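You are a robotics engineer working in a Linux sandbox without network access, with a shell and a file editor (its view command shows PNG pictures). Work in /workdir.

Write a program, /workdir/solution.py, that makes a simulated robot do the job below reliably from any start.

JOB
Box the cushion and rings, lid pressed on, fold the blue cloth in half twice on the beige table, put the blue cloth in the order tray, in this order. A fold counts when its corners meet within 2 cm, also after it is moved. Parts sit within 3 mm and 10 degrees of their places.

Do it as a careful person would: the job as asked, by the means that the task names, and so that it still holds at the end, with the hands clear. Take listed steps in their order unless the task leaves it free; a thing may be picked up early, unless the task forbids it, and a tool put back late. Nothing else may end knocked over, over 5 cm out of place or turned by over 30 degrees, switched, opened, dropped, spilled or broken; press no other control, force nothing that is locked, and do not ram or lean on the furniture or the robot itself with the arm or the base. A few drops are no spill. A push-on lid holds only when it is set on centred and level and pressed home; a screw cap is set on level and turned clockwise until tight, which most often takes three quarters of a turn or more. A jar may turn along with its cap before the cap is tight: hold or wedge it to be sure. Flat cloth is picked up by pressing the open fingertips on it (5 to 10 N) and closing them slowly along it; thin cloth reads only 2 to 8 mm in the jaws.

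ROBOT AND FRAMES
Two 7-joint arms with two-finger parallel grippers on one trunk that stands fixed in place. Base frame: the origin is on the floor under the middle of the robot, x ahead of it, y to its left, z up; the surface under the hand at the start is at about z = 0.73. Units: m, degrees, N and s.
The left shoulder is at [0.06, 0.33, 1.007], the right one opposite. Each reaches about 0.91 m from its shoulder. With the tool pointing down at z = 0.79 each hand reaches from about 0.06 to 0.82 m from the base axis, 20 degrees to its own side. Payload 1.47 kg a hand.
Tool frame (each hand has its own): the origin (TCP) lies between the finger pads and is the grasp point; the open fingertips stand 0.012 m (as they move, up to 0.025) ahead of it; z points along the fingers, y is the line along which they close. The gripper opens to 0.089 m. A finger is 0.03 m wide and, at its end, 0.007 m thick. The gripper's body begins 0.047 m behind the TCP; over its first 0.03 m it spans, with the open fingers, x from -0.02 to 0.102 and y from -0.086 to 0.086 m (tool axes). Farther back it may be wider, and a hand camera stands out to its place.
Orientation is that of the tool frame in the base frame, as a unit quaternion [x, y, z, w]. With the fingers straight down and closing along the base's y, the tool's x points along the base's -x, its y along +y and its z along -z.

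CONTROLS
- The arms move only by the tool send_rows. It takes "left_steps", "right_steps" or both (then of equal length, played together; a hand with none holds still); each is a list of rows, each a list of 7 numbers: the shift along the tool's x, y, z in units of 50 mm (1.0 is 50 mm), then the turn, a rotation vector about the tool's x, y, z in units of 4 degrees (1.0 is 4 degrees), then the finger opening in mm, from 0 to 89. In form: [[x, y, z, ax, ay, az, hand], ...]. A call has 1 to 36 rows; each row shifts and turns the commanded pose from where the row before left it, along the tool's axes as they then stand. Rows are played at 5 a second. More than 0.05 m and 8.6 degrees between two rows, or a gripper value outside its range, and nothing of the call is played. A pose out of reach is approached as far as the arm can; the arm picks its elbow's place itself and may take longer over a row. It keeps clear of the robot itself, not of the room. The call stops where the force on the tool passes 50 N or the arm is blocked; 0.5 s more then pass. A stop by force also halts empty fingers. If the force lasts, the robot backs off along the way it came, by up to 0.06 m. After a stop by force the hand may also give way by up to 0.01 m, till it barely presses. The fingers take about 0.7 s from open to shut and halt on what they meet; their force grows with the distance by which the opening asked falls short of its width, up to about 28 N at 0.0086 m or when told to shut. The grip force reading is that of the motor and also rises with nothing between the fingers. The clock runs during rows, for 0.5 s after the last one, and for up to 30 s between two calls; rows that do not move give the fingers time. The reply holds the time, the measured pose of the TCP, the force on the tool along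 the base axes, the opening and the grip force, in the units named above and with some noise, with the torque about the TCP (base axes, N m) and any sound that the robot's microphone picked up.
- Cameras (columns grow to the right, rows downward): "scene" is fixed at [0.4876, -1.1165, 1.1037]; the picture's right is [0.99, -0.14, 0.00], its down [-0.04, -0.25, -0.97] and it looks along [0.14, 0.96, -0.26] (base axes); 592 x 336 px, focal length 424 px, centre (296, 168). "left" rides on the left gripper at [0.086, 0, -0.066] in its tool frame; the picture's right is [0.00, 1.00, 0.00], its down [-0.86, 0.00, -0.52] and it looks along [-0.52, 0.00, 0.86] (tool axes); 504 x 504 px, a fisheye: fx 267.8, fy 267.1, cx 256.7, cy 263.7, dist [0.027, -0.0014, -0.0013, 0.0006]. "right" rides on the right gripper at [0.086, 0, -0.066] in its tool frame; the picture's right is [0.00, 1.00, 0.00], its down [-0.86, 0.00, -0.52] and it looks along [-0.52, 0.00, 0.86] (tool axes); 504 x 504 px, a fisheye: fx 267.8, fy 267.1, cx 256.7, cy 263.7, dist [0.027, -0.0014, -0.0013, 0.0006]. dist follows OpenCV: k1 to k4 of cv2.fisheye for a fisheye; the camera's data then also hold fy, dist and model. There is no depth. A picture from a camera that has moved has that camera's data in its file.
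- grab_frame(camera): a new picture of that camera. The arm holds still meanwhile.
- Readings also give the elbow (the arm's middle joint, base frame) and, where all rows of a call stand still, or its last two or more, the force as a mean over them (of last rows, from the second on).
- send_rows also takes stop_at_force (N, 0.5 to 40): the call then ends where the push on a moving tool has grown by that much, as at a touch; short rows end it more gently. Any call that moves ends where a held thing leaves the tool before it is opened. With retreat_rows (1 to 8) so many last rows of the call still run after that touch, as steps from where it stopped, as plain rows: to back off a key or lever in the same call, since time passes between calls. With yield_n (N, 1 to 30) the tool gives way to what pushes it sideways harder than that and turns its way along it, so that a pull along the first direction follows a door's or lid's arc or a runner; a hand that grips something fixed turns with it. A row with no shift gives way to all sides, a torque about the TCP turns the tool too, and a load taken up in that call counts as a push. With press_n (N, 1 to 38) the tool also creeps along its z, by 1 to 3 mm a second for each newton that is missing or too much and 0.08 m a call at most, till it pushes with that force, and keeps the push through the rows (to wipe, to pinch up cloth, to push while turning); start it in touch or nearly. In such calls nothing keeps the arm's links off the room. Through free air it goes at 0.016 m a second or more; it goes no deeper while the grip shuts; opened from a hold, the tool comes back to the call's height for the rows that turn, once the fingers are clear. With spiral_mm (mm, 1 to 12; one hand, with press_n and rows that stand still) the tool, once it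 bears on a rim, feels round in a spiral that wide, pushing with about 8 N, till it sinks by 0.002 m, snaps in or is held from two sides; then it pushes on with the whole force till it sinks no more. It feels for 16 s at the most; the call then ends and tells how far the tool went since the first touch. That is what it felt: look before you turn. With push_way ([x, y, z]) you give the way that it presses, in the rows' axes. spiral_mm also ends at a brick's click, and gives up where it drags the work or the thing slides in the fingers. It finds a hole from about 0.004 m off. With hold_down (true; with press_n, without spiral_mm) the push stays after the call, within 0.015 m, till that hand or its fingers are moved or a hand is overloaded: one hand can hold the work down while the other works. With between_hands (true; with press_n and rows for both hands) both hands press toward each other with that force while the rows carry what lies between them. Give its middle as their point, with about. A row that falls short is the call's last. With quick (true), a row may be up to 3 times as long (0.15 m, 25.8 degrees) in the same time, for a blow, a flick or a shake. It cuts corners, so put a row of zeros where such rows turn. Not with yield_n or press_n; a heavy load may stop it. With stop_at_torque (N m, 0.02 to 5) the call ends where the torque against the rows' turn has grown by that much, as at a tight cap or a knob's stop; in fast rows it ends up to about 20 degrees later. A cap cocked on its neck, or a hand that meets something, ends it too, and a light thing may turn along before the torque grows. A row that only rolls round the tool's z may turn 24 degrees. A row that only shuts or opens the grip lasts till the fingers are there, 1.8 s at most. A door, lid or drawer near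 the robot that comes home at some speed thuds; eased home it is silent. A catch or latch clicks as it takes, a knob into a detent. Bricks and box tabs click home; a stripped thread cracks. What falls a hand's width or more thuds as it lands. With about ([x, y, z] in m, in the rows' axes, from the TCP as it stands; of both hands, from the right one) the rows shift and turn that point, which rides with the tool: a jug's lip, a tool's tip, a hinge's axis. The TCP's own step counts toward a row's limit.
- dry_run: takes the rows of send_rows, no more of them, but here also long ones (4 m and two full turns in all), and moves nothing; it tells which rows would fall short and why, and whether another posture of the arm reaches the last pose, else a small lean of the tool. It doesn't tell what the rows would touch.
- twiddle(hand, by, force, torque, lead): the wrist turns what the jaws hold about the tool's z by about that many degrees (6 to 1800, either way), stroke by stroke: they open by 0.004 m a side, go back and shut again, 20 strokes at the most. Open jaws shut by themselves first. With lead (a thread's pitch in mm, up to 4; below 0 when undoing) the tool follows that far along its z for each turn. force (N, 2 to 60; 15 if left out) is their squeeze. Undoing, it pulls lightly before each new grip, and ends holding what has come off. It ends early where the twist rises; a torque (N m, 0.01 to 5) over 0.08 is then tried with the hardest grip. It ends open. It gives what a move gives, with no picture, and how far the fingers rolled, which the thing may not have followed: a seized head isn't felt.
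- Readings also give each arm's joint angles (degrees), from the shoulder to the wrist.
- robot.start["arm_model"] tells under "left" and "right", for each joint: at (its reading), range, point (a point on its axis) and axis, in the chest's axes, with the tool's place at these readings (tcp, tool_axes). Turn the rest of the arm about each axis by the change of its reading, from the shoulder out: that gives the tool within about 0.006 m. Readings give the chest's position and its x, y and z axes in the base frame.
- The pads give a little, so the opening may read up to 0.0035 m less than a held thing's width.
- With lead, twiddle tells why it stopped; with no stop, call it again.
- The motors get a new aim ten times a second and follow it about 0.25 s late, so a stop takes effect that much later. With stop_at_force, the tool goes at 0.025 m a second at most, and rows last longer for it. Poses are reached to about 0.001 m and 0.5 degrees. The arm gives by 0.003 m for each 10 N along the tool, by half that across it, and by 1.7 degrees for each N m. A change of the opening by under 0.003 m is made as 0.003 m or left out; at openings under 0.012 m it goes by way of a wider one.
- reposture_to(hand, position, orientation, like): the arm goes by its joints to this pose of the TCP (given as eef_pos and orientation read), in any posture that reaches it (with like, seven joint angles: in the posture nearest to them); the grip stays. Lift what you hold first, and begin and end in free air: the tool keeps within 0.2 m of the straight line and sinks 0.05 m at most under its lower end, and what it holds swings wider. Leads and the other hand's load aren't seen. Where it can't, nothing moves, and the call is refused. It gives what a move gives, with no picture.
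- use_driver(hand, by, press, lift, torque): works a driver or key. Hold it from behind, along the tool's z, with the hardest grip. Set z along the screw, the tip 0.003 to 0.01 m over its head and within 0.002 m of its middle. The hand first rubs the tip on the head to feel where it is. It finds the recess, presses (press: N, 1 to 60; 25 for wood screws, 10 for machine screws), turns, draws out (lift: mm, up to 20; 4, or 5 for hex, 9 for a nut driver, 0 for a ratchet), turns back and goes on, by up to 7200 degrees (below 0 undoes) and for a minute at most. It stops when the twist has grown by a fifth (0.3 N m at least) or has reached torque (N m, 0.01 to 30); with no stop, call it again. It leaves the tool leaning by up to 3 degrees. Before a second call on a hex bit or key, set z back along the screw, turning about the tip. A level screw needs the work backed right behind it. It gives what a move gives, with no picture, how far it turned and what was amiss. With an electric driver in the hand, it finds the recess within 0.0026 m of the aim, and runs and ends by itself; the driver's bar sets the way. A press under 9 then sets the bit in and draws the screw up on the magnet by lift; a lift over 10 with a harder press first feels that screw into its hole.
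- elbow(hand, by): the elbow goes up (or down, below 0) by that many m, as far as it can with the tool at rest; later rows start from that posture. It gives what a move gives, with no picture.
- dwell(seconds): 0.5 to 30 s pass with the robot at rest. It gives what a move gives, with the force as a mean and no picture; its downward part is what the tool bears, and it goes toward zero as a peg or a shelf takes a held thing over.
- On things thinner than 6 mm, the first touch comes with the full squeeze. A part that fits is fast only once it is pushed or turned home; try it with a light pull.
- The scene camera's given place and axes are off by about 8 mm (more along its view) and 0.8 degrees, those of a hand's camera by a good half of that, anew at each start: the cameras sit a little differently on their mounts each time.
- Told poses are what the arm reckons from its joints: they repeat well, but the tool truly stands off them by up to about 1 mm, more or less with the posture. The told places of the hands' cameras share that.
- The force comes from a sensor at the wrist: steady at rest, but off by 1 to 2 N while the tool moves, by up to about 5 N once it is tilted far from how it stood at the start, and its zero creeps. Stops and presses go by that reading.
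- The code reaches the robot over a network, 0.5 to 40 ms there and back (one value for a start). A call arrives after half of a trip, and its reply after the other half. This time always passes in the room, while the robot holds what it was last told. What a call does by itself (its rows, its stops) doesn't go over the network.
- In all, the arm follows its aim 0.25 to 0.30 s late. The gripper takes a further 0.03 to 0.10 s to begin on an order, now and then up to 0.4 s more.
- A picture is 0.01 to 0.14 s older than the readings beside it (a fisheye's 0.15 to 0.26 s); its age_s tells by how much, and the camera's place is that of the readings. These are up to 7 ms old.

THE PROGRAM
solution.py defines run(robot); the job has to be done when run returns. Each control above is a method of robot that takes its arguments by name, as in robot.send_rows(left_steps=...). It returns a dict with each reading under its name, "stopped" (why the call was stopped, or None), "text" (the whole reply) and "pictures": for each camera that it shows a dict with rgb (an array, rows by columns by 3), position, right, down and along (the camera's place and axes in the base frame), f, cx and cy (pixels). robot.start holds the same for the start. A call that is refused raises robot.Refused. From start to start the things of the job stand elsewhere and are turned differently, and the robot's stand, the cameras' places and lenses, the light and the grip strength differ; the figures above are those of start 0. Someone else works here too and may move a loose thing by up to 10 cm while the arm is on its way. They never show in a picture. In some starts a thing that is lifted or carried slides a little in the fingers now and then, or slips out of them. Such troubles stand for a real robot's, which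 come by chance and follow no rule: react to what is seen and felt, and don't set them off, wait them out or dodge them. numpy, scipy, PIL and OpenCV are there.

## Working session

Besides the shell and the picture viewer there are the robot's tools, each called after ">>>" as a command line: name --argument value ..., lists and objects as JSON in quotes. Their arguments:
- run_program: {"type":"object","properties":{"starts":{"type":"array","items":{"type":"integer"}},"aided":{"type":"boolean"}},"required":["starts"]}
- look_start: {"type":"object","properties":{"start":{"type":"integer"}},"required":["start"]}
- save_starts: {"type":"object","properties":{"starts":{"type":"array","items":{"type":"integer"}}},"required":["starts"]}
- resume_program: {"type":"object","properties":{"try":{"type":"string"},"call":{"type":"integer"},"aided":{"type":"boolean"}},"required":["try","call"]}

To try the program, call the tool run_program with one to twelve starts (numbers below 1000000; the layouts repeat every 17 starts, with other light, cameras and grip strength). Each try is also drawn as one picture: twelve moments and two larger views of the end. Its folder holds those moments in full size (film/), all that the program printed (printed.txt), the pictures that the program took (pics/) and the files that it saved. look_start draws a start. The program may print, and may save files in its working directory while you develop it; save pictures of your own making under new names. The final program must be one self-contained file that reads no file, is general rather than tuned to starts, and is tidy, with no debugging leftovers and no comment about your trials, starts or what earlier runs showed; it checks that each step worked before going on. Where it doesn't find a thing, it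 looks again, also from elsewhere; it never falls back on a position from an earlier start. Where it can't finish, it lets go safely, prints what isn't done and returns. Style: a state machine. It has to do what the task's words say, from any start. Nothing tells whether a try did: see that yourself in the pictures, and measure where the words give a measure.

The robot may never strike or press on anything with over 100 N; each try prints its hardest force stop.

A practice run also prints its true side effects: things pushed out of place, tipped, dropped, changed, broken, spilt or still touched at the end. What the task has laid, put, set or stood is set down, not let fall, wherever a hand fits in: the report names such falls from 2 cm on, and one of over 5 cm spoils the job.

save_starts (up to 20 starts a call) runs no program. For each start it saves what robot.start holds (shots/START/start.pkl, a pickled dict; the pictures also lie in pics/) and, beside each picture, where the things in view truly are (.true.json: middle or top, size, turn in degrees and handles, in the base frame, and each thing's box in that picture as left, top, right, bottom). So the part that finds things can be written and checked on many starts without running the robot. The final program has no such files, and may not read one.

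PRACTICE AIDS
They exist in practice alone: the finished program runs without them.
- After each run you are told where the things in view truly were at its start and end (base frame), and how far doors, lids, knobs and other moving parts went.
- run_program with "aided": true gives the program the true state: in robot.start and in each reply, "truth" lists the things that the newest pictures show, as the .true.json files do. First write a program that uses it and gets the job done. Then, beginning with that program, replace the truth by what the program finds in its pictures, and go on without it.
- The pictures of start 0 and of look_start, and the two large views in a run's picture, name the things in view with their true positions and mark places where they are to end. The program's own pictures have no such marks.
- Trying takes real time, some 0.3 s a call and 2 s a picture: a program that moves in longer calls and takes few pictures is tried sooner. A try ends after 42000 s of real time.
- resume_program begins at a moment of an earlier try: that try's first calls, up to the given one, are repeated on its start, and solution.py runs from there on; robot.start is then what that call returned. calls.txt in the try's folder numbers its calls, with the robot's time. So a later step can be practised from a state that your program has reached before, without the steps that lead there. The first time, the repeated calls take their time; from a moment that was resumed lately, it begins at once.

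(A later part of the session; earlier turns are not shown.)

View /workdir/v/a.png

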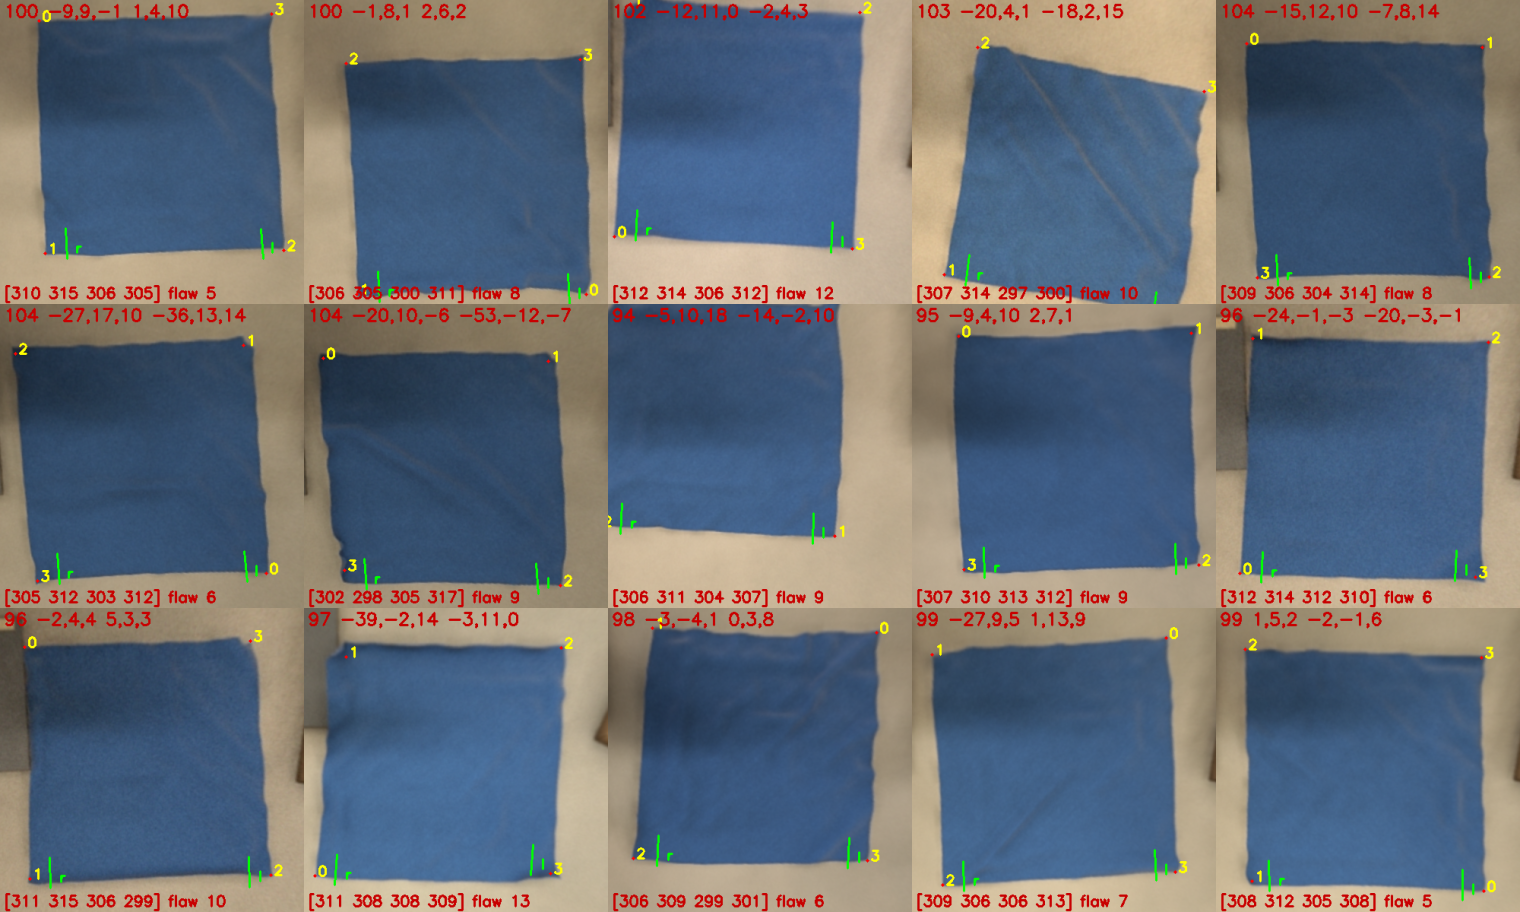

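```bash
cd /workdir && cat dev/folding.py && cat dev/job.py
```

```text
# --------------------------------------------------------------------------
# Spreading, folding and delivering the cloth
# --------------------------------------------------------------------------

def leaning(hand, tips, yaw, way, most, farthest):
    """The pose with the shut fingertips at a point, leaning one way only as far as the reach needs."""
    for degrees in range(0, most + 1, 2):
        pose = tilted(tips, yaw, way, degrees)
        if in_reach(hand, pose, farthest):
            return pose
    return None


def slanted(pose, way, degrees):
    """A pose turned about its shut fingertips, so that the fingers slant more towards a heading."""
    turned = Pose(pose.p, pose.yaw, pose.lean + np.radians(degrees) * np.cross(-UP, at(direction(way), 0)))
    return turned.shifted(tip_reach(0) * (pose.R - turned.R)[:, 2])


def tilted(tips, yaw, way, degrees):
    """The pose with the shut fingertips at a point and the fingers slanting towards a heading."""
    return slanted(Pose(tips + tip_reach(0) * UP, yaw), way, degrees)


def reaching(hand, tips, yaw):
    outward = heading(np.asarray(tips)[:2] - SHOULDER[hand])
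    pose = leaning(hand, tips, yaw, outward, 70, 0.615)
    if pose is None:
        raise Trouble(f"the {hand} hand cannot reach its place")
    return pose


def pinching(hand, tips, yaw):
    """Like reaching, but with both fingertips at one height wherever that can be done."""
    outward = heading(np.asarray(tips)[:2] - SHOULDER[hand])
    return leaning(hand, tips, yaw, nearest_angle(yaw, outward, 180), 20, 0.63) or reaching(hand, tips, yaw)


def spaced(poses):
    """The hands' poses, with the left hand leaning outward where the wrists would be too near each other."""
    if len(poses) == 1:
        return poses
    across = (poses["right"].p - poses["left"].p)[:2]
    return {**poses, "left": slanted(poses["left"], heading(across),
                                     np.interp(np.linalg.norm(across), [0.11, 0.17], [16, 0]))}


def cant(opening, thickness):
    """The slant at which one fingertip stands on cloth of this thickness and the other on the table."""
    return np.degrees(np.arcsin(thickness / (max(opening, 13) / 1000 + 0.007)))


def curve(*points):
    """A dozen points along the Bezier curve with these four control points."""
    u = np.linspace(0, 1, 13)[1:, None]
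    return np.hstack([(1 - u) ** 3, 3 * u * (1 - u) ** 2, 3 * u ** 2 * (1 - u), u ** 3]) @ np.array(points)


class Grip:
    """A place where a hand pinches up a pleat, and the heading of that pleat into the cloth."""

    def __init__(self, xy, inward):
        self.xy, self.inward = np.asarray(xy, float), float(inward)

    @classmethod
    def near(cls, point, inward, inset):
        return cls(point + inset * inward, heading(inward))


class Folding:
    """Both hands' work on the cloth."""

    CLEAR_Z = TABLE_Z + 0.11
    ASIDE = Pose((0.5, 0.37, 1.02), 180)
    SIDE = {"left": 1, "right": -1}
    LAYER = 0.0027
    PRESSED_LAYER = 0.0013
    FLAP = {1: 0.03, 2: 0.04, 4: 0.05}
    INSET = 0.028
    PLEATS = ((0.03, 40, 10), (0.052, 30, 7), (0.04, 26, 5.5))
    TRAY_TRACK = ((-0.17, 0.07), (-0.12, 0.125), (-0.06, 0.125), (-0.01, 0.075), (0.036, 0.016))

    def __init__(self, cell):
        self.cell, self.rig = cell, cell.rig
        self.held = {}
        self.opening = 40
        self.lane = None
        self.outline = None
        self.draws = self.openings = self.turn_outs = self.flips = self.folds = 0
        self.open_way = self.diagonal = None
        self.calibrated = self.smoothed = self.held_far = False

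    # ---- looking ----

    def tips(self, hand):
        pose = self.rig.pose(hand)
        return pose.p + tip_reach(0) * pose.R[:, 2]

    def go(self, paths, **options):
        for hand in paths:
            self.rig.lift_elbow(hand)
        if not self.rig.follow(paths, **options):
            raise Trouble(self.rig.reading["stopped"] or "a hand cannot reach its place")

    def withdraw(self, goals, **options):
        """Takes empty hands up and over to these poses."""
        for _ in range(2):
            for hand in goals:
                self.cell.rise(hand)
                self.rig.unwind(hand)
                self.rig.lift_elbow(hand)
            if self.rig.follow({hand: [goal] for hand, goal in goals.items()}, **options):
                return
        raise Trouble("a hand cannot reach its place")

    def find_tray(self):
        """Finds the tray with the left hand's camera; gives the view that shows it."""
        places = [self.cell.tray.middle] if self.cell.tray else []
        for x, y in places + [(0.45, 0.36), (0.53, 0.40), (0.38, 0.28), (0.55, 0.22)]:
            self.withdraw({"left": reaching("left", (x - 0.02, y - 0.02, 1.01), 180), "right": Cell.PARK["right"]},
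                          jaw=60, rest=2)
            view = self.cell.look("left")
            tray = spot_tray(view, Grid(view.p, 0.36, 0.0015))
            if tray:
                self.cell.tray = tray
                return view
        raise Trouble("the tray was not found")

    def observe(self):
        """The cloth's outline, from over the lane, or from over the tray if it lies there."""
        over = self.lane + (0.16, 0)
        for shift in ((0, 0), (0.12, 0), (0, -0.18), (-0.05, 0.1)):
            if not self.held:
                self.withdraw({"left": self.ASIDE})
            self.withdraw({"right": reaching("right", at(over + (-0.02, -0.08) + shift, 1.0), 180)}, rest=2)
            outline = Outline(self.cell.look(), over)
            if not self.held and (not outline.found or self.cell.tray.distance(outline.centre) < 0):
                outline = Outline(self.find_tray(), self.cell.tray.middle)
            if outline.found:
                return outline
        raise Trouble("the cloth was not found")

    def sight(self, corners, z):
        """Takes each hand's camera over a corner, given as a guess and its outward heading, and finds it."""
        poses = {hand: reaching(hand, at(xy - 0.055 * direction(outward), TABLE_Z + 0.07),
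                                nearest_angle(outward + 180, mid_yaw(hand, xy)))
                 for hand, (xy, outward) in corners.items()}
        self.withdraw(poses, jaw=20, rest=2)
        views = {hand: self.cell.look(hand) for hand in corners}
        found = {hand: close_corner(views[hand], *corners[hand], z) for hand in corners}
        if any(xy is None for xy in found.values()):
            raise Trouble("a corner of the cloth does not show clearly")
        return found

    def calibrate(self, corner, outward):
        """Finds the left camera's mounting error by looking at a flat corner from all round."""
        views, sightings, z = [], [], TABLE_Z + 0.003
        for yaw, height in ((90, 0.07), (150, 0.13), (210, 0.07), (270, 0.07), (270, 0.13)):
            self.go({"left": [reaching("left", at(corner + 0.05 * direction(yaw), TABLE_Z + height), yaw)]}, jaw=20, rest=2)
            view = self.cell.look("left")
            found = close_corner(view, corner, outward, z)
            if found is not None:
                views.append(view)
                sightings.append(found)
        if len(views) < 4:
            raise Trouble("the left camera could not be calibrated")
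        self.cell.mounts["left"], self.calibrated = mount_from_point(views, sightings, z), True

    # ---- handling ----

    def wrist_yaw(self, hand, grip, turn):
        """Of the two yaws that fit a grip, the one that leaves the wrist more room for a turn."""
        middle = mid_yaw(hand, grip.xy)
        yaws = [nearest_angle(grip.inward + side, middle) for side in (0, 180)]
        return min(yaws, key=lambda yaw: max(abs(yaw - middle), abs(yaw + turn - middle)))

    def stroke(self, jaws, ways, force, thickness=0.0):
        """Takes the jaws through these openings with the fingertips pressed down.

        Where a hand has a way, one finger goes that way and the other stays, on cloth of this thickness.
        """
        rows = {}
        for hand, way in ways.items():
            start, first, poses = self.rig.pose(hand), self.rig.jaw[hand], []
            for jaw in jaws:
                pose = start.shifted((tip_reach(first / 1000) - tip_reach(jaw / 1000)) * start.R[:, 2])
                if way is not None:
                    pose = slanted(pose, way, cant(jaw, thickness) - cant(first, thickness))
                    pose = pose.shifted(abs(jaw - first) / 2000 * at(direction(way), 0))
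                poses.append(pose)
            rows[hand] = [[*row[:6], jaw] for row, jaw in zip(self.rig.rows(hand, poses), jaws)]
        self.rig.send(rows, press_n=force)

    def touch(self, poses, force):
        """Lowers the fingertips to these poses, or till they touch, and presses."""
        for hand, pose in poses.items():
            sink = tip_reach(0) - tip_reach(self.rig.jaw[hand] / 1000)
            self.rig.move(hand, pose.shifted(-sink * UP), step=0.012, stop_at_force=0.6 * force)
        self.rig.press(poses, force, 3)

    def pinch(self, places, yaws, opening, force=10, sweep=None, thickness=0.0):
        """Presses the open fingertips evenly down and draws them together, or sweeps one towards the other."""
        rig, self.opening = self.rig, opening
        above = spaced({hand: reaching(hand, at(xy, self.CLEAR_Z), yaws[hand]) for hand, xy in places.items()})
        down = spaced({hand: slanted(pinching(hand, at(xy, TABLE_Z + 0.001), yaws[hand]), sweep or 0,
                                     cant(opening, thickness)) for hand, xy in places.items()})
        self.go({hand: [above[hand], down[hand].shifted(0.03 * UP)] for hand in places}, jaw=opening)
        self.touch(down, force)
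        if sweep is None:
            rig.press(places, force, 4, yield_n=1)
        self.stroke([*np.linspace(opening, 13, round((opening - 13) / 4) + 1)[1:], 0, 0],
                    dict.fromkeys(places, sweep), force, thickness)
        self.held.update(dict.fromkeys(places, 0.0))
        self.go({hand: [rig.pose(hand).shifted(0.015 * UP)] for hand in places}, step=0.008, rest=1)
        self.check_holds()

    def take_edge(self, points, way, layers):
        """Pins the cloth a flap's width inside these points of an edge, and pushes the flap up against the pin."""
        flap, yaws = self.FLAP[layers], self.square_yaws(dict.fromkeys(points, way))
        opening = flap + 0.01
        self.pinch({hand: xy + (flap - opening / 2) * direction(way) for hand, xy in points.items()},
                   yaws, 1000 * opening, 12, way, layers * self.PRESSED_LAYER)

    def level(self, xy):
        """Whether both fingertips find one surface here, clear of the board's edge and the tray's rim."""
        return abs(self.cell.tray.distance(xy)) > 0.035 and abs(self.cell.board.distance(xy)) > 0.028

    def take_pleats(self, grips, turns, opening=40, force=10):
        yaws = {hand: self.wrist_yaw(hand, grip, turns[hand]) for hand, grip in grips.items()}
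        self.pinch({hand: grip.xy for hand, grip in grips.items()}, yaws, opening, force)
        self.held.update({hand: yaws[hand] - grip.inward for hand, grip in grips.items()})

    def check_holds(self):
        if not all(self.rig.width(hand) > 0.0015 for hand in self.held):
            raise Trouble("the cloth is not between the fingers")

    def let_go(self, hands):
        """Lowers the pleats to the table and strokes them open."""
        rig = self.rig
        for hand in hands:
            rig.move(hand, rig.pose(hand).shifted((TABLE_Z - 0.004 - self.tips(hand)[2]) * UP),
                     step=0.005, stop_at_force=2.5)
            rig.move(hand, rig.pose(hand).shifted(0.002 * UP))
        rig.set_jaws(hands, 13)
        self.stroke(np.linspace(13, min(self.opening + 12, 70), 8)[1:], dict.fromkeys(hands), 5)
        for hand in hands:
            del self.held[hand]
        self.lift_off(hands)

    def yaws_for(self, inwards):
        """The yaws at which the held pleats point these ways, as far as the wrists turn."""
        yaws = {}
        for hand, inward in inwards.items():
            now, middle = self.rig.pose(hand).yaw, mid_yaw(hand, self.lane + (0.2, 0))
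            yaws[hand] = np.clip(nearest_angle(inward + self.held[hand], now), middle - 150, middle + 150)
        return yaws

    def stance(self, middle, z, span, across, yaws):
        """Both hands' poses at the ends of a level line, or the one hand's at its middle."""
        return {hand: reaching(hand, at(middle + self.SIDE[hand] * span / 2 * direction(across), z), yaw)
                for hand, yaw in yaws.items()}

    def play(self, stances, **options):
        self.go({hand: [spaced(stance)[hand] for stance in stances] for hand in stances[0]}, **options)

    def hang(self, middle, length, yaws):
        """Lifts the cloth clear of the table and takes it to a place; gives the hands' span."""
        tips = [self.tips(hand)[:2] for hand in sorted(yaws)]
        start, line = np.mean(tips, axis=0), tips[0] - tips[-1]
        span, across = np.linalg.norm(line), nearest_angle(heading(line), 90)
        now = {hand: self.rig.pose(hand).yaw for hand in yaws}
        self.play([self.stance(start + share * (middle - start),
                               TABLE_Z + np.interp(share, [0, 0.5], [0.4 * length, length + 0.045]),
                               span, across + share * (90 - across),
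                               {hand: now[hand] + share * (yaws[hand] - now[hand]) for hand in yaws})
                   for share in np.linspace(0, 1, 7)], step=0.035, rest=3)
        self.check_holds()
        return span

    def stretch(self, middle, span, yaws):
        """Draws the hands apart till the cloth between them is taut; gives their span."""
        z = self.tips("left")[2]

        def tension():
            return (self.rig.force("right") - self.rig.force("left"))[1] / 2

        for _ in range(12):
            before, span = tension(), span + 0.01
            self.play([self.stance(middle, z, span, 90, yaws)], rest=3)
            self.check_holds()
            if tension() > before + 0.4:
                break
        return span - 0.005

    def lay(self, end, way, length, inwards):
        """Hangs the cloth up over the lane and trails it down, the hands moving one way to an end."""
        yaws, ahead, run = self.yaws_for(inwards), direction(way), length + 0.09
        self.smoothed = False
        over = np.maximum(end - run * ahead, (self.lane[0] + 0.1, -1))
        span = self.hang(over, length, yaws)
        if len(yaws) == 2:
            span = self.stretch(over, span, yaws)
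        track = ((run, length + 0.045), (run, length + 0.015), (run - 0.07, length - 0.025), (0.025, 0.018), (0, 0.014))
        self.play([self.stance(end - to_go * ahead, TABLE_Z + height, span, 90, yaws) for to_go, height in track],
                  step=0.028)
        self.check_holds()

    def faces_out(self, grips):
        """Whether the cloth, held by these corners, has to be trailed away from the robot."""
< truncated lines 313-449 >
...s, hem)}
                   for hem in self.outline.hems() for hands in (("right", "left"), ("left", "right"))]
        choices = [grips for grips in choices if all(self.level(grip.xy) for grip in grips.values())]
        self.turn_outs += 1
        if not choices or self.turn_outs % 4 == 0:
            return "draw out"
        self.spread(min(choices, key=awkward))
        return "size up"

    def square_yaws(self, ways):
        """Yaws at which the jaws close along these headings, with the cameras clear of each other."""
        return {hand: nearest_angle(way + 90, 180 + 45 * self.SIDE[hand] if len(ways) == 2
                                    else self.rig.pose(hand).yaw, 180) for hand, way in ways.items()}

    def lift_off(self, hands):
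        """Raises the fingers from the cloth, moving the jaws to shed a hem that clings to a tip."""
        rig = self.rig
        starts = {hand: rig.pose(hand) for hand in hands}
        rig.follow({hand: [start.shifted(0.025 * UP)] for hand, start in starts.items()}, step=0.013)
        rig.send({hand: [[0, 0, 0, 0, 0, 0, max(13, abs(rig.jaw[hand] - 40))]] * 3 for hand in hands})
        self.go({hand: [start.shifted(0.05 * UP)] for hand, start in starts.items()})

    def iron(self, ends, ways, gap=0.004):
        """Pins the cloth with one finger while the other, a gap higher, skims its top layer out to an edge."""
        rig, yaws = self.rig, self.square_yaws(ways)
        down = spaced({hand: tilted(at(end - 0.073 * direction(ways[hand]), TABLE_Z + 0.001),
                                    yaws[hand], ways[hand], cant(22, gap)) for hand, end in ends.items()})
        self.go({hand: [rig.pose(hand).at_height(pose.p[2] + 0.05), pose.shifted(0.05 * UP)]
                 for hand, pose in down.items()}, jaw=22, step=0.03)
        self.touch(down, 5)
        self.stroke(np.linspace(22, 89, 10)[1:], ways, 5, gap)
        self.lift_off(ends)

    def iron_corners(self, corners, gap):
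        """Strokes corners out, each given as its place and its outward heading."""
        ends, ways = ({hand: corner[k] for hand, corner in corners.items()} for k in (0, 1))
        yaws = self.square_yaws(ways)
        self.withdraw({hand: reaching(hand, at(ends[hand] - 0.04 * direction(ways[hand]), self.CLEAR_Z), yaws[hand])
                       for hand in corners}, jaw=22)
        self.iron(ends, ways, gap)

    def slide(self, start, yaw, turn, goal):
        """Presses the left hand's open fingers on the cloth, and so turns and slides it on the table."""
        def pose(xy, share):
            return pinching("left", at(xy, TABLE_Z + 0.001), yaw + share * turn)

        self.withdraw({"left": reaching("left", at(start, self.CLEAR_Z), yaw), "right": Cell.PARK["right"]}, jaw=89)
        self.go({"left": [pose(start, 0).shifted(0.02 * UP)]})
        self.touch({"left": pose(start, 0)}, 8)
        pressed = self.rig.pose("left").p[2] - pose(start, 0).p[2]
        path = [pose((goal[0], start[1]), 0.7), pose(goal, 1)]
        self.go({"left": [step.shifted(pressed * UP) for step in path]}, step=0.01, turn=4, rest=1, press_n=8)
        self.lift_off(["left"])

    def drop(self):
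        """Opens the jaws and rises, for pleats that are held just over the table."""
        rig, hands = self.rig, list(self.held)
        rig.set_jaws(hands, 13)
        rig.set_jaws(hands, 36, 3)
        self.held.clear()
        self.go({hand: [rig.pose(hand).shifted(0.045 * UP)] for hand in hands}, step=0.02)

    def check_layers(self, hand, way):
        """Makes sure that no layer lies on the table behind the edge that this hand has lifted."""
        along = np.outer(np.linspace(-0.03, 0.04, 15), direction(self.rig.pose(hand).yaw))
        points = np.insert(self.tips(hand)[:2] - 0.026 * direction(way) + along, 2, TABLE_Z + 0.004, axis=1)
        view = self.cell.look(hand)
        if view.sample(cloth_pixels(view), view.project(points[None])).mean() > 0.25:
            raise Trouble("a layer stayed behind")

    def put_back(self, edge, way, layers):
        """Lays an edge down where it was taken from, and strokes it flat."""
        self.go({hand: [self.rig.pose(hand).shifted(at(xy + self.FLAP[layers] * direction(way), TABLE_Z + 0.018) - self.tips(hand))]
                 for hand, xy in edge.items()}, step=0.015)
        self.drop()
        self.iron(edge, dict.fromkeys(edge, way + 180))

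    def fold(self, starts, ends, layers, allowance):
        """Takes an edge beside these corners, carries it over on to the opposite corners and strokes it flat.

        It is laid an allowance off them, for the way that the layers shift in the later steps.
        Gives the places of the doubled corners.
        """
        way, z = heading(sum(ends[hand] - starts[hand] for hand in starts)), TABLE_Z + layers * self.LAYER
        ahead, inward = direction(way), {hand: direction(way + 90 * self.SIDE[hand]) for hand in starts}
        edge = {hand: xy + self.INSET * inward[hand] for hand, xy in starts.items()}
        yaws = self.square_yaws(dict.fromkeys(starts, way))

        def stance(hand, share, height):
            goal = ends[hand] + allowance + self.INSET * inward[hand]
            tips = at(edge[hand] + share * (goal - edge[hand]) + (1 - 2 * share) * self.FLAP[layers] * ahead, TABLE_Z + height)
            return slanted(reaching(hand, tips, yaws[hand]), way + 180, share * 12)

        def carry(*track):
            self.play([{hand: stance(hand, *point) for hand in starts} for point in track], step=0.018, rest=2)
            self.check_holds()

        try:
            self.take_edge(edge, way, layers)
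            carry((0.12, 0.05), (0.3, 0.09))
            self.check_layers("right", way)
        except Trouble:
            if self.held:
                self.put_back(edge, way, layers)
            raise
        for track in (((0.5, 0.112), (0.72, 0.093)), ((0.9, 0.052), (1, 0.028)), ((0.97, 0.07), (1, 0.028))):
            carry(*track)
            seen = {hand: close_corner(self.cell.look(hand), ends[hand], way - 45 * self.SIDE[hand], z)
                    for hand in starts}
            shifts = {hand: xy - ends[hand] for hand, xy in seen.items() if xy is not None}
            ends.update({hand: seen[hand] for hand in shifts})
            if track[-1][0] == 1 and all(shift @ ahead < 0.004 for shift in shifts.values()):
                break
        carry((1, z - TABLE_Z + 0.012))
        self.drop()
        self.iron({hand: xy + allowance + self.INSET * inward[hand] for hand, xy in ends.items()},
                  dict.fromkeys(ends, way), 0.0015 + 0.002 * layers)
        return ends

    def smooth(self):
        """Strokes all four corners out."""
        quad, self.smoothed = Quad(self.outline), True
        self.iron_corners({"left": quad.corner(2), "right": quad.corner(1)}, 0.002)
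        self.iron_corners({"left": quad.corner(3), "right": quad.corner(0)}, 0.002)
        return "size up"

    def turn_over(self):
        """Turns the cloth over by the edge that was held last, so that what is tucked under comes to lie on top."""
        quad, self.flips = Quad(self.outline), self.flips + 1
        left, right = quad.corners[[2, 1] if self.held_far else [3, 0]]
        way, end = (180, 0.045) if self.held_far else (0, 0.285)
        points = {}
        for hand, corner, other in (("left", left, right), ("right", right, left)):
            blunt = np.linalg.norm(self.outline.rim - corner, axis=1).min()
            points[hand] = corner + (self.INSET + 1.4 * blunt) * unit(other - corner)
        self.take_edge(points, nearest_angle(heading(left - right) + 90, way, 180), 1)
        self.lay(self.lane + (end, 0), way, 0.265, {"left": 270, "right": 90})
        self.held_far = not self.held_far
        ends = {hand: self.tips(hand)[:2] + 0.036 * direction(way) + (0, 0.015 * self.SIDE[hand]) for hand in self.held}
        self.drop()
        self.iron(ends, dict.fromkeys(ends, way))
        return "size up"

    def first_fold(self):
        """Folds the far half of the cloth on to the near half."""
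        quad, z = Quad(self.outline), TABLE_Z + 0.003
        if not self.calibrated:
            self.calibrate(*quad.corner(2))
        starts = self.sight({"left": quad.corner(2), "right": quad.corner(1)}, z)
        ends = self.fold(starts, {"left": quad.corners[3], "right": quad.corners[0]}, 1, (-0.004, 0.004))
        self.iron_corners({"left": (ends["left"], 135), "right": (ends["right"], 225)}, 0.0025)
        self.folds, self.flips, self.open_way = 1, 0, 225
        return "size up"

    def turn_strip(self):
        """Turns the strip to point away from the robot, with its open side to the right."""
        quad = Quad(self.outline)
        along = heading(quad.middles[2] - quad.middles[0])
        goal = self.lane + (0.16, np.clip(-self.lane[1], -0.05, 0.05))
        self.slide(quad.corners.mean(0), along + 90, 180 - along, goal)
        return "size up"

    def second_fold(self):
        """Folds the far half of the strip on to the near half."""
        quad, z = Quad(self.outline), TABLE_Z + 0.006
        end, start = (self.sight({"right": quad.corner(k)}, z)["right"] for k in (0, 1))
        self.withdraw({hand: reaching(hand, at(quad.middles[1] + (0, 0.1 * side), self.CLEAR_Z), 180 + 90 * side)
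                       for hand, side in self.SIDE.items()})
        ends = self.fold({"left": quad.corners[2], "right": start}, {"left": quad.corners[3], "right": end},
                         2, (0.003, -0.003))
        self.withdraw({"left": self.ASIDE})
        self.iron_corners({"right": (ends["right"], 225)}, 0.004)
        self.folds = 2
        return "size up"

    def deliver(self):
        """Takes all layers at the middle of the last crease, and draws the cloth low over the tray's rim."""
        quad, flap = Quad(self.outline), self.FLAP[4]
        edge, outward = quad.middles[1], heading(quad.corners[2] - quad.corners[1]) - 90
        self.find_tray()
        tray = self.cell.tray
        way = nearest_angle(tray.yaw, 90, 90)
        ahead, start = direction(way), edge - flap * direction(outward)
        gate = tray.middle - 0.19 * ahead
        self.withdraw({"left": reaching("left", at(start, self.CLEAR_Z), outward + 90)})
        self.take_edge({"left": edge}, outward + 180, 4)
        track = curve(start, start + 0.03 * direction(outward), gate - 0.07 * ahead, gate)
        path = [reaching("left", at(xy, TABLE_Z + 0.018), yaw + 90)
                for xy, yaw in zip(track, np.linspace(outward, way, len(track)))]
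        path += [reaching("left", at(tray.middle + along * ahead, TABLE_Z + height), way + 90)
                 for along, height in self.TRAY_TRACK]
        self.go({"left": path}, step=0.018, rest=1)
        self.check_holds()
        end = self.tips("left")[:2] + flap * ahead
        self.drop()
        self.open_way = way + 225
        self.iron({"left": end}, {"left": way}, 0.009)
        return "flatten"

    def corner_in_tray(self):
        """Makes sure that a square lies inside the tray; gives its open corner."""
        self.outline = Outline(self.find_tray(), self.cell.tray.middle)
        if not self.outline.found or self.cell.tray.distance(self.outline.rim).max() > -0.002 \
                or not Quad(self.outline).measures(0.155, 0.155, 0.025, 0.02):
            self.folds, self.draws = 0, 1
            raise Trouble("the cloth does not lie folded in the tray")
        quad = Quad(self.outline)
        return quad.corner(np.argmax(quad.corners @ direction(self.open_way)))

    def flatten(self):
        self.iron_corners({"left": self.corner_in_tray()}, 0.004)
        return "inspect"

    def inspect(self):
        self.corner_in_tray()
        return "done"


# --------------------------------------------------------------------------
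# The state machine
# --------------------------------------------------------------------------

class State:
    """A step, how often it may be begun, and what frees the hands and follows when it fails."""

    def __init__(self, step, tries, recover, after_trouble=None):
        self.step, self.tries, self.recover, self.after_trouble = step, tries, recover, after_trouble


class Job:
    def __init__(self, robot):
        self.robot, self.cell = robot, Cell(robot)
        self.boxing, self.folding = boxing, folding = Boxing(self.cell), Folding(self.cell)
        self.states = {
            "survey": State(boxing.survey, 3, boxing.free_hand),
            "set box": State(boxing.set_box, 8, boxing.free_hand),
            "calibrate": State(boxing.calibrate, 4, boxing.free_hand),
            "cushion": State(boxing.put_cushion, 8, boxing.free_hand),
            "ring": State(boxing.put_ring, 18, boxing.free_hand),
            "lid": State(boxing.put_lid, 8, boxing.free_hand),
            "press": State(boxing.press_lid, 6, boxing.free_hand),
            "lane": State(folding.find_lane, 3, folding.free_hands),
            "size up": State(folding.size_up, 150, folding.free_hands),
            "draw out": State(folding.draw_out, 30, folding.free_hands, "size up"),
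            "fetch": State(folding.fetch, 5, folding.free_hands, "size up"),
            "open": State(folding.open_out, 120, folding.free_right_hand),
            "turn out": State(folding.turn_out, 14, folding.free_hands, "size up"),
            "smooth": State(folding.smooth, 14, folding.free_hands, "size up"),
            "turn over": State(folding.turn_over, 14, folding.free_hands, "size up"),
            "first fold": State(folding.first_fold, 14, folding.free_hands, "size up"),
            "turn strip": State(folding.turn_strip, 14, folding.free_hands, "size up"),
            "second fold": State(folding.second_fold, 14, folding.free_hands, "size up"),
            "deliver": State(folding.deliver, 14, folding.free_hands, "size up"),
            "flatten": State(folding.flatten, 10, folding.free_hands, "inspect"),
            "inspect": State(folding.inspect, 8, folding.free_hands, "size up"),
        }

    def attempt(self, step):
        """Runs a step; gives what it returns, or None if it failed."""
        try:
            return step()
        except (Trouble, self.robot.Refused) as trouble:
            print(f"  trouble: {trouble}")
            return None

    def run(self, name="survey"):
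        while name != "done" and self.states[name].tries:
            state = self.states[name]
            state.tries -= 1
            print(name)
            following = self.attempt(state.step)
            if following is None:
                self.attempt(state.recover)
            name = following or state.after_trouble or name
        self.attempt(self.folding.free_hands)
        self.attempt(lambda: self.folding.withdraw(Cell.PARK))
        print("done" if name == "done" else f"not done: the step '{name}' and all that follows it")


def run(robot):
    Job(robot).run()
```

```bash
cd /workdir && ls && ls dev && wc -l dev/*.py && cat build.sh var.sh full.py
```

```text
__pycache__
an1.py
an2.py
at.py
build.sh
ch.py
cl.py
close.py
cv.py
cw.py
dev
dl.py
dl2.py
dl3.py
dr.py
e.py
ed.py
enh.py
enh2.py
f1.py
f1b.py
f1c.py
f1d.py
f1e.py
f2.py
f3.py
held.py
lb.py
lb2.py
mc.py
mont.py
pics
rec.py
runs
seq.sh
sh2.sh
shots
show.sh
solution.py
start0
sum.py
sumlog.sh
tops.py
tops2.py
tr.py
v
var.sh
a1.py
a2.py
a3.py
a4.py
a5.py
a6.py
base0.py
boxing.py
c1.py
c2.py
c3.py
camera.py
cell.py
clothvis.py
ctx.py
dbg.py
e1.py
e2.py
e3.py
e4.py
e5.py
e6.py
e7.py
e7lib.py
e8.py
folding.py
folding_067.py
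folding_old.py
folding_v3.py
folding_v4.py
folding_v5.py
folding_v6.py
folding_v7.py
folding_v8.py
folding_v9.py
full.py
job.py
m1.py
m2.py
m3.py
m4.py
m5.py
m6.py
mkctx.py
mlib.py
motion.py
n1.py
old_folding_029.txt
outline.py
p1.py
p2.py
p3.py
p4.py
p5.py
p6.py
p7.py
parts.py
q1.py
q10.py
q11.py
q12.py
q13.py
q14.py
q15.py
q16.py
q17.py
q18.py
q19.py
q2.py
q20.py
q21.py
q22.py
q23.py
q24.py
q25.py
q26.py
q27.py
q28.py
q29.py
q3.py
q30.py
q4.py
q5.py
q6.py
q7.py
q8.py
q9.py
qlib.py
r1.py
spy.py
spyc.py
t_all.py
t_bias.py
t_board.py
t_c13.py
t_c2.py
t_cal.py
t_cal2.py
t_col.py
t_fit.py
t_flat.py
t_hull.py
t_j.py
t_lay.py
t_out.py
t_pin.py
t_quad.py
t_r13.py
t_spot.py
t_tray.py
t_turn.py
var.py
    65 dev/a1.py
    18 dev/a2.py
    14 dev/a3.py
    16 dev/a4.py
    15 dev/a5.py
    15 dev/a6.py
   114 dev/base0.py
   460 dev/boxing.py
    21 dev/c1.py
     4 dev/c2.py
    29 dev/c3.py
   146 dev/camera.py
    40 dev/cell.py
   101 dev/clothvis.py
    10 dev/ctx.py
    37 dev/dbg.py
    24 dev/e1.py
    20 dev/e2.py
    30 dev/e3.py
    23 dev/e4.py
    21 dev/e5.py
    43 dev/e6.py
   106 dev/e7.py
   100 dev/e7lib.py
    16 dev/e8.py
   663 dev/folding.py
   531 dev/folding_067.py
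   409 dev/folding_old.py
   522 dev/folding_v3.py
   559 dev/folding_v4.py
   615 dev/folding_v5.py
   619 dev/folding_v6.py
   644 dev/folding_v7.py
   646 dev/folding_v8.py
   649 dev/folding_v9.py
    49 dev/full.py
    65 dev/job.py
    20 dev/m1.py
    20 dev/m2.py
    25 dev/m3.py
    26 dev/m4.py
    27 dev/m5.py
    30 dev/m6.py
    19 dev/mkctx.py
    31 dev/mlib.py
   236 dev/motion.py
    19 dev/n1.py
   160 dev/outline.py
    34 dev/p1.py
     8 dev/p2.py
    27 dev/p3.py
    15 dev/p4.py
    24 dev/p5.py
    28 dev/p6.py
    31 dev/p7.py
   310 dev/parts.py
    37 dev/q1.py
    13 dev/q10.py
    17 dev/q11.py
    11 dev/q12.py
    29 dev/q13.py
    13 dev/q14.py
    23 dev/q15.py
    27 dev/q16.py
    17 dev/q17.py
    18 dev/q18.py
    11 dev/q19.py
    54 dev/q2.py
    11 dev/q20.py
    16 dev/q21.py
    26 dev/q22.py
    23 dev/q23.py
    26 dev/q24.py
    18 dev/q25.py
    19 dev/q26.py
    10 dev/q27.py
    20 dev/q28.py
    10 dev/q29.py
    54 dev/q3.py
    18 dev/q30.py
    41 dev/q4.py
    38 dev/q5.py
    17 dev/q6.py
    21 dev/q7.py
    14 dev/q8.py
    23 dev/q9.py
    18 dev/qlib.py
    14 dev/r1.py
    38 dev/spy.py
   126 dev/spyc.py
    15 dev/t_all.py
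    12 dev/t_bias.py
    10 dev/t_board.py
     7 dev/t_c13.py
    12 dev/t_c2.py
    16 dev/t_cal.py
    16 dev/t_cal2.py
    23 dev/t_col.py
    41 dev/t_fit.py
    24 dev/t_flat.py
    13 dev/t_hull.py
     8 dev/t_j.py
    24 dev/t_lay.py
    20 dev/t_out.py
    13 dev/t_pin.py
    10 dev/t_quad.py
    11 dev/t_r13.py
    13 dev/t_spot.py
     7 dev/t_tray.py
    17 dev/t_turn.py
     1 dev/var.py
  9733 total
#!/bin/bash
cd /workdir/dev; cat motion.py camera.py parts.py outline.py cell.py boxing.py folding.py job.py "$@" > ../solution.py; python3 -m py_compile ../solution.py
#!/bin/bash
echo "VAR=$1" > /workdir/dev/var.py; shift; /workdir/build.sh spy.py spyc.py ctx.py var.py "$@"cat: full.py: No such file or directory
```

```bash
cd /workdir && sed -n 310,452p dev/folding.py
```

```text
    def faces_out(self, grips):
        """Whether the cloth, held by these corners, has to be trailed away from the robot."""
        left = grips["left"].xy if "left" in grips else self.tips("left")[:2]
        return bool(direction(grips["right"].inward - 90) @ (left - grips["right"].xy) > 0)

    def spread(self, grips):
        """Hangs the cloth by two neighbouring corners and trails it out flat."""
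        outward = self.faces_out(grips)
        inwards = {"left": -135, "right": 135} if outward else {"left": -45, "right": 45}
        self.take_pleats(grips, {hand: nearest_angle(inwards[hand] - grip.inward, 0) for hand, grip in grips.items()})
        self.lay(self.lane + (0.31 if outward else 0.02, 0), 0 if outward else 180, 0.275, inwards)
        self.let_go(["left", "right"])
        self.held_far = outward

    def free_hands(self):
        """Lays down whatever the hands still hold."""
        if self.held:
            self.let_go(list(self.held))

    # ---- states ----

    def find_lane(self):
        """Finds the near end of the free lane between the tray and the board."""
        cell = self.cell
        self.find_tray()
        left, right = cell.tray.corners[:, 1].min(), cell.board.corners[:, 1].max()
        self.lane = np.array([max(cell.table.corner[0] + 0.08, 0.33), min((left + right) / 2, left - 0.18)])
        return "size up"

    def size_up(self):
        """Checks what the last step made of the cloth, and chooses the next."""
        self.outline = self.observe()
        quad = Quad(self.outline)
        if self.folds == 2 and quad.measures(0.157, 0.157, 0.02):
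            return "deliver"
        if self.folds == 1 and quad.measures(0.31, 0.155, 0.025):
            return "second fold"
        if self.folds == 1 and quad.measures(0.155, 0.31, 0.025):
            return "turn strip"
        if self.folds:
            self.folds, self.draws = 0, 1
            return "draw out"
        leeway = 0.012 + 0.002 * min(self.flips, 3)
        if quad.measures(0.309, 0.309, leeway + 0.001, leeway):
            return "first fold"
        if self.outline.cover > 0.85 and quad.measures(0.305, 0.305, 0.04, 0.06):
            return "turn over" if self.smoothed else "smooth"
        return "turn out" if self.outline.cover > 0.62 and self.outline.hems() else "draw out"

    def draw_out(self):
        """Hangs the cloth by a corner and trails it out along its diagonal.

        Each time the pinch is another: a light one further inside takes only the top layer of a pile.
        """
        outline, tips = self.outline, self.outline.rim[::3]
        inset, opening, force = self.PLEATS[self.draws % len(self.PLEATS)]
        way = self.open_way
        if way is None:
            corner = plainest(outline.corners) if outline.cover > 0.55 else None
            way = heading((corner.p if corner else SHOULDER["left"]) - outline.centre)
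        grips = (Grip.near(tip, outline.inward(tip), inset) for tip in tips[np.argsort(-tips @ direction(way))])
        grip = next((grip for grip in grips
                     if self.level(grip.xy) and np.linalg.norm(grip.xy - SHOULDER["left"]) < 0.74), None)
        if grip is None:
            return "fetch"
        self.openings, self.draws = 0, self.draws + 1
        self.withdraw({"right": Cell.PARK["right"]})
        self.take_pleats({"left": grip}, {"left": nearest_angle(-40, grip.inward) - grip.inward}, opening, force)
        self.open_way = None
        self.lay(self.lane + (0.01, 0.13), 140, 0.415 - inset, {"left": -40})
        self.diagonal = 0.365 - inset
        return "open"

    def fetch(self):
        """Drags cloth that the left hand cannot take back into the lane with the right hand."""
        inside = self.outline.inside
        places = inside[np.argsort(np.linalg.norm(inside - self.outline.centre + (0.02, 0), axis=1))]
        place = next((xy for xy in places if self.level(xy)), places[0])
        self.take_pleats({"right": Grip(place, 0)}, {"right": 0}, 50)
        yaw = self.rig.pose("right").yaw
        self.go({"right": [reaching("right", at(xy, TABLE_Z + height), yaw)
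                           for xy, height in ((place, 0.2), (self.lane + (0.2, 0), 0.2), (self.lane + (0.1, 0), 0.03))]},
                step=0.03)
        self.let_go(["right"])
        return "size up"

    def neighbour(self, outline, held):
        """A grip on a corner next to the held one: a clean one, or else the blunt apex of a triangle."""
        corner = plainest(corner for corner in outline.corners if 0.245 < np.linalg.norm(corner.p - held) < 0.31
                          and max(leg.way @ unit(held - corner.p) for leg in corner.legs) > 0.95)
        if corner:
            return Grip.near(corner.p, corner.inward, 0.028)
        apex = outline.rim[outline.rim[:, 0] > outline.rim[:, 0].max() - 0.008].mean(0)
        if outline.farthest(held)[0] < held[0] + 0.14 < apex[0] and 0.22 < np.linalg.norm(apex - held) < 0.31:
            return Grip.near(apex, outline.inward(apex), 0.024)
        return None

    def open_out(self):
        """With one corner in the left hand, takes a neighbouring corner, or brings one to light.

        Cloth that does not reach a diagonal's length is not held by a corner, but its tail is one.
        """
        if not self.held:
            return "size up"
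        outline, held = self.observe(), self.tips("left")[:2]
        self.check_holds()
        tail, grip = outline.farthest(held), self.neighbour(outline, held)
        self.openings += 1
        if self.openings > 3 or np.linalg.norm(tail - held) < self.diagonal - 0.02 * (self.openings > 1):
            self.open_way = max(heading(tail - held), -35)
            self.let_go(["left"])
            return "size up"
        if grip:
            self.spread({"right": grip})
            return "size up"
        ring = outline.rim[np.abs(np.linalg.norm(outline.rim - tail, axis=1) - 0.095) < 0.002]
        grips = (Grip.near(point, outline.inward(point, 0.03), 0.02) for point in ring)
        grip = max(grips, key=lambda grip: np.linalg.norm(grip.xy - held) + self.level(grip.xy))
        turn = nearest_angle(90 - heading(held - grip.xy), 0)
        self.take_pleats({"right": grip}, {"right": turn})
        self.lay(self.lane + (0.02, -0.03), 180, 0.24, {"left": -75, "right": grip.inward + turn})
        self.let_go(["right"])
        return "open"

    def free_right_hand(self):
        """After a miss of the right hand alone, the left one keeps its corner."""
        if self.rig.width("left") < 0.0015 or self.tips("left")[2] > TABLE_Z + 0.03:
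            self.free_hands()
        elif "right" in self.held:
            self.let_go(["right"])

    def turn_out(self):
        """Spreads the cloth anew by the two corners of a side that lies straight."""
        def awkward(grips):
            """Grows with the hands' lean, with a cloth laid away from the robot, and with crossed arms."""
            leans = [np.linalg.norm(pinching(hand, at(grip.xy, TABLE_Z), grip.inward).lean) for hand, grip in grips.items()]
            return sum(leans) + 0.15 * self.faces_out(grips) + 5 * max(0, grips["right"].xy[1] - grips["left"].xy[1])

        choices = [{hand: Grip.near(corner.p, corner.inward, 0.028) for hand, corner in zip(hands, hem)}
                   for hem in self.outline.hems() for hands in (("right", "left"), ("left", "right"))]
        choices = [grips for grips in choices if all(self.level(grip.xy) for grip in grips.values())]
        self.turn_outs += 1
        if not choices or self.turn_outs % 4 == 0:
```

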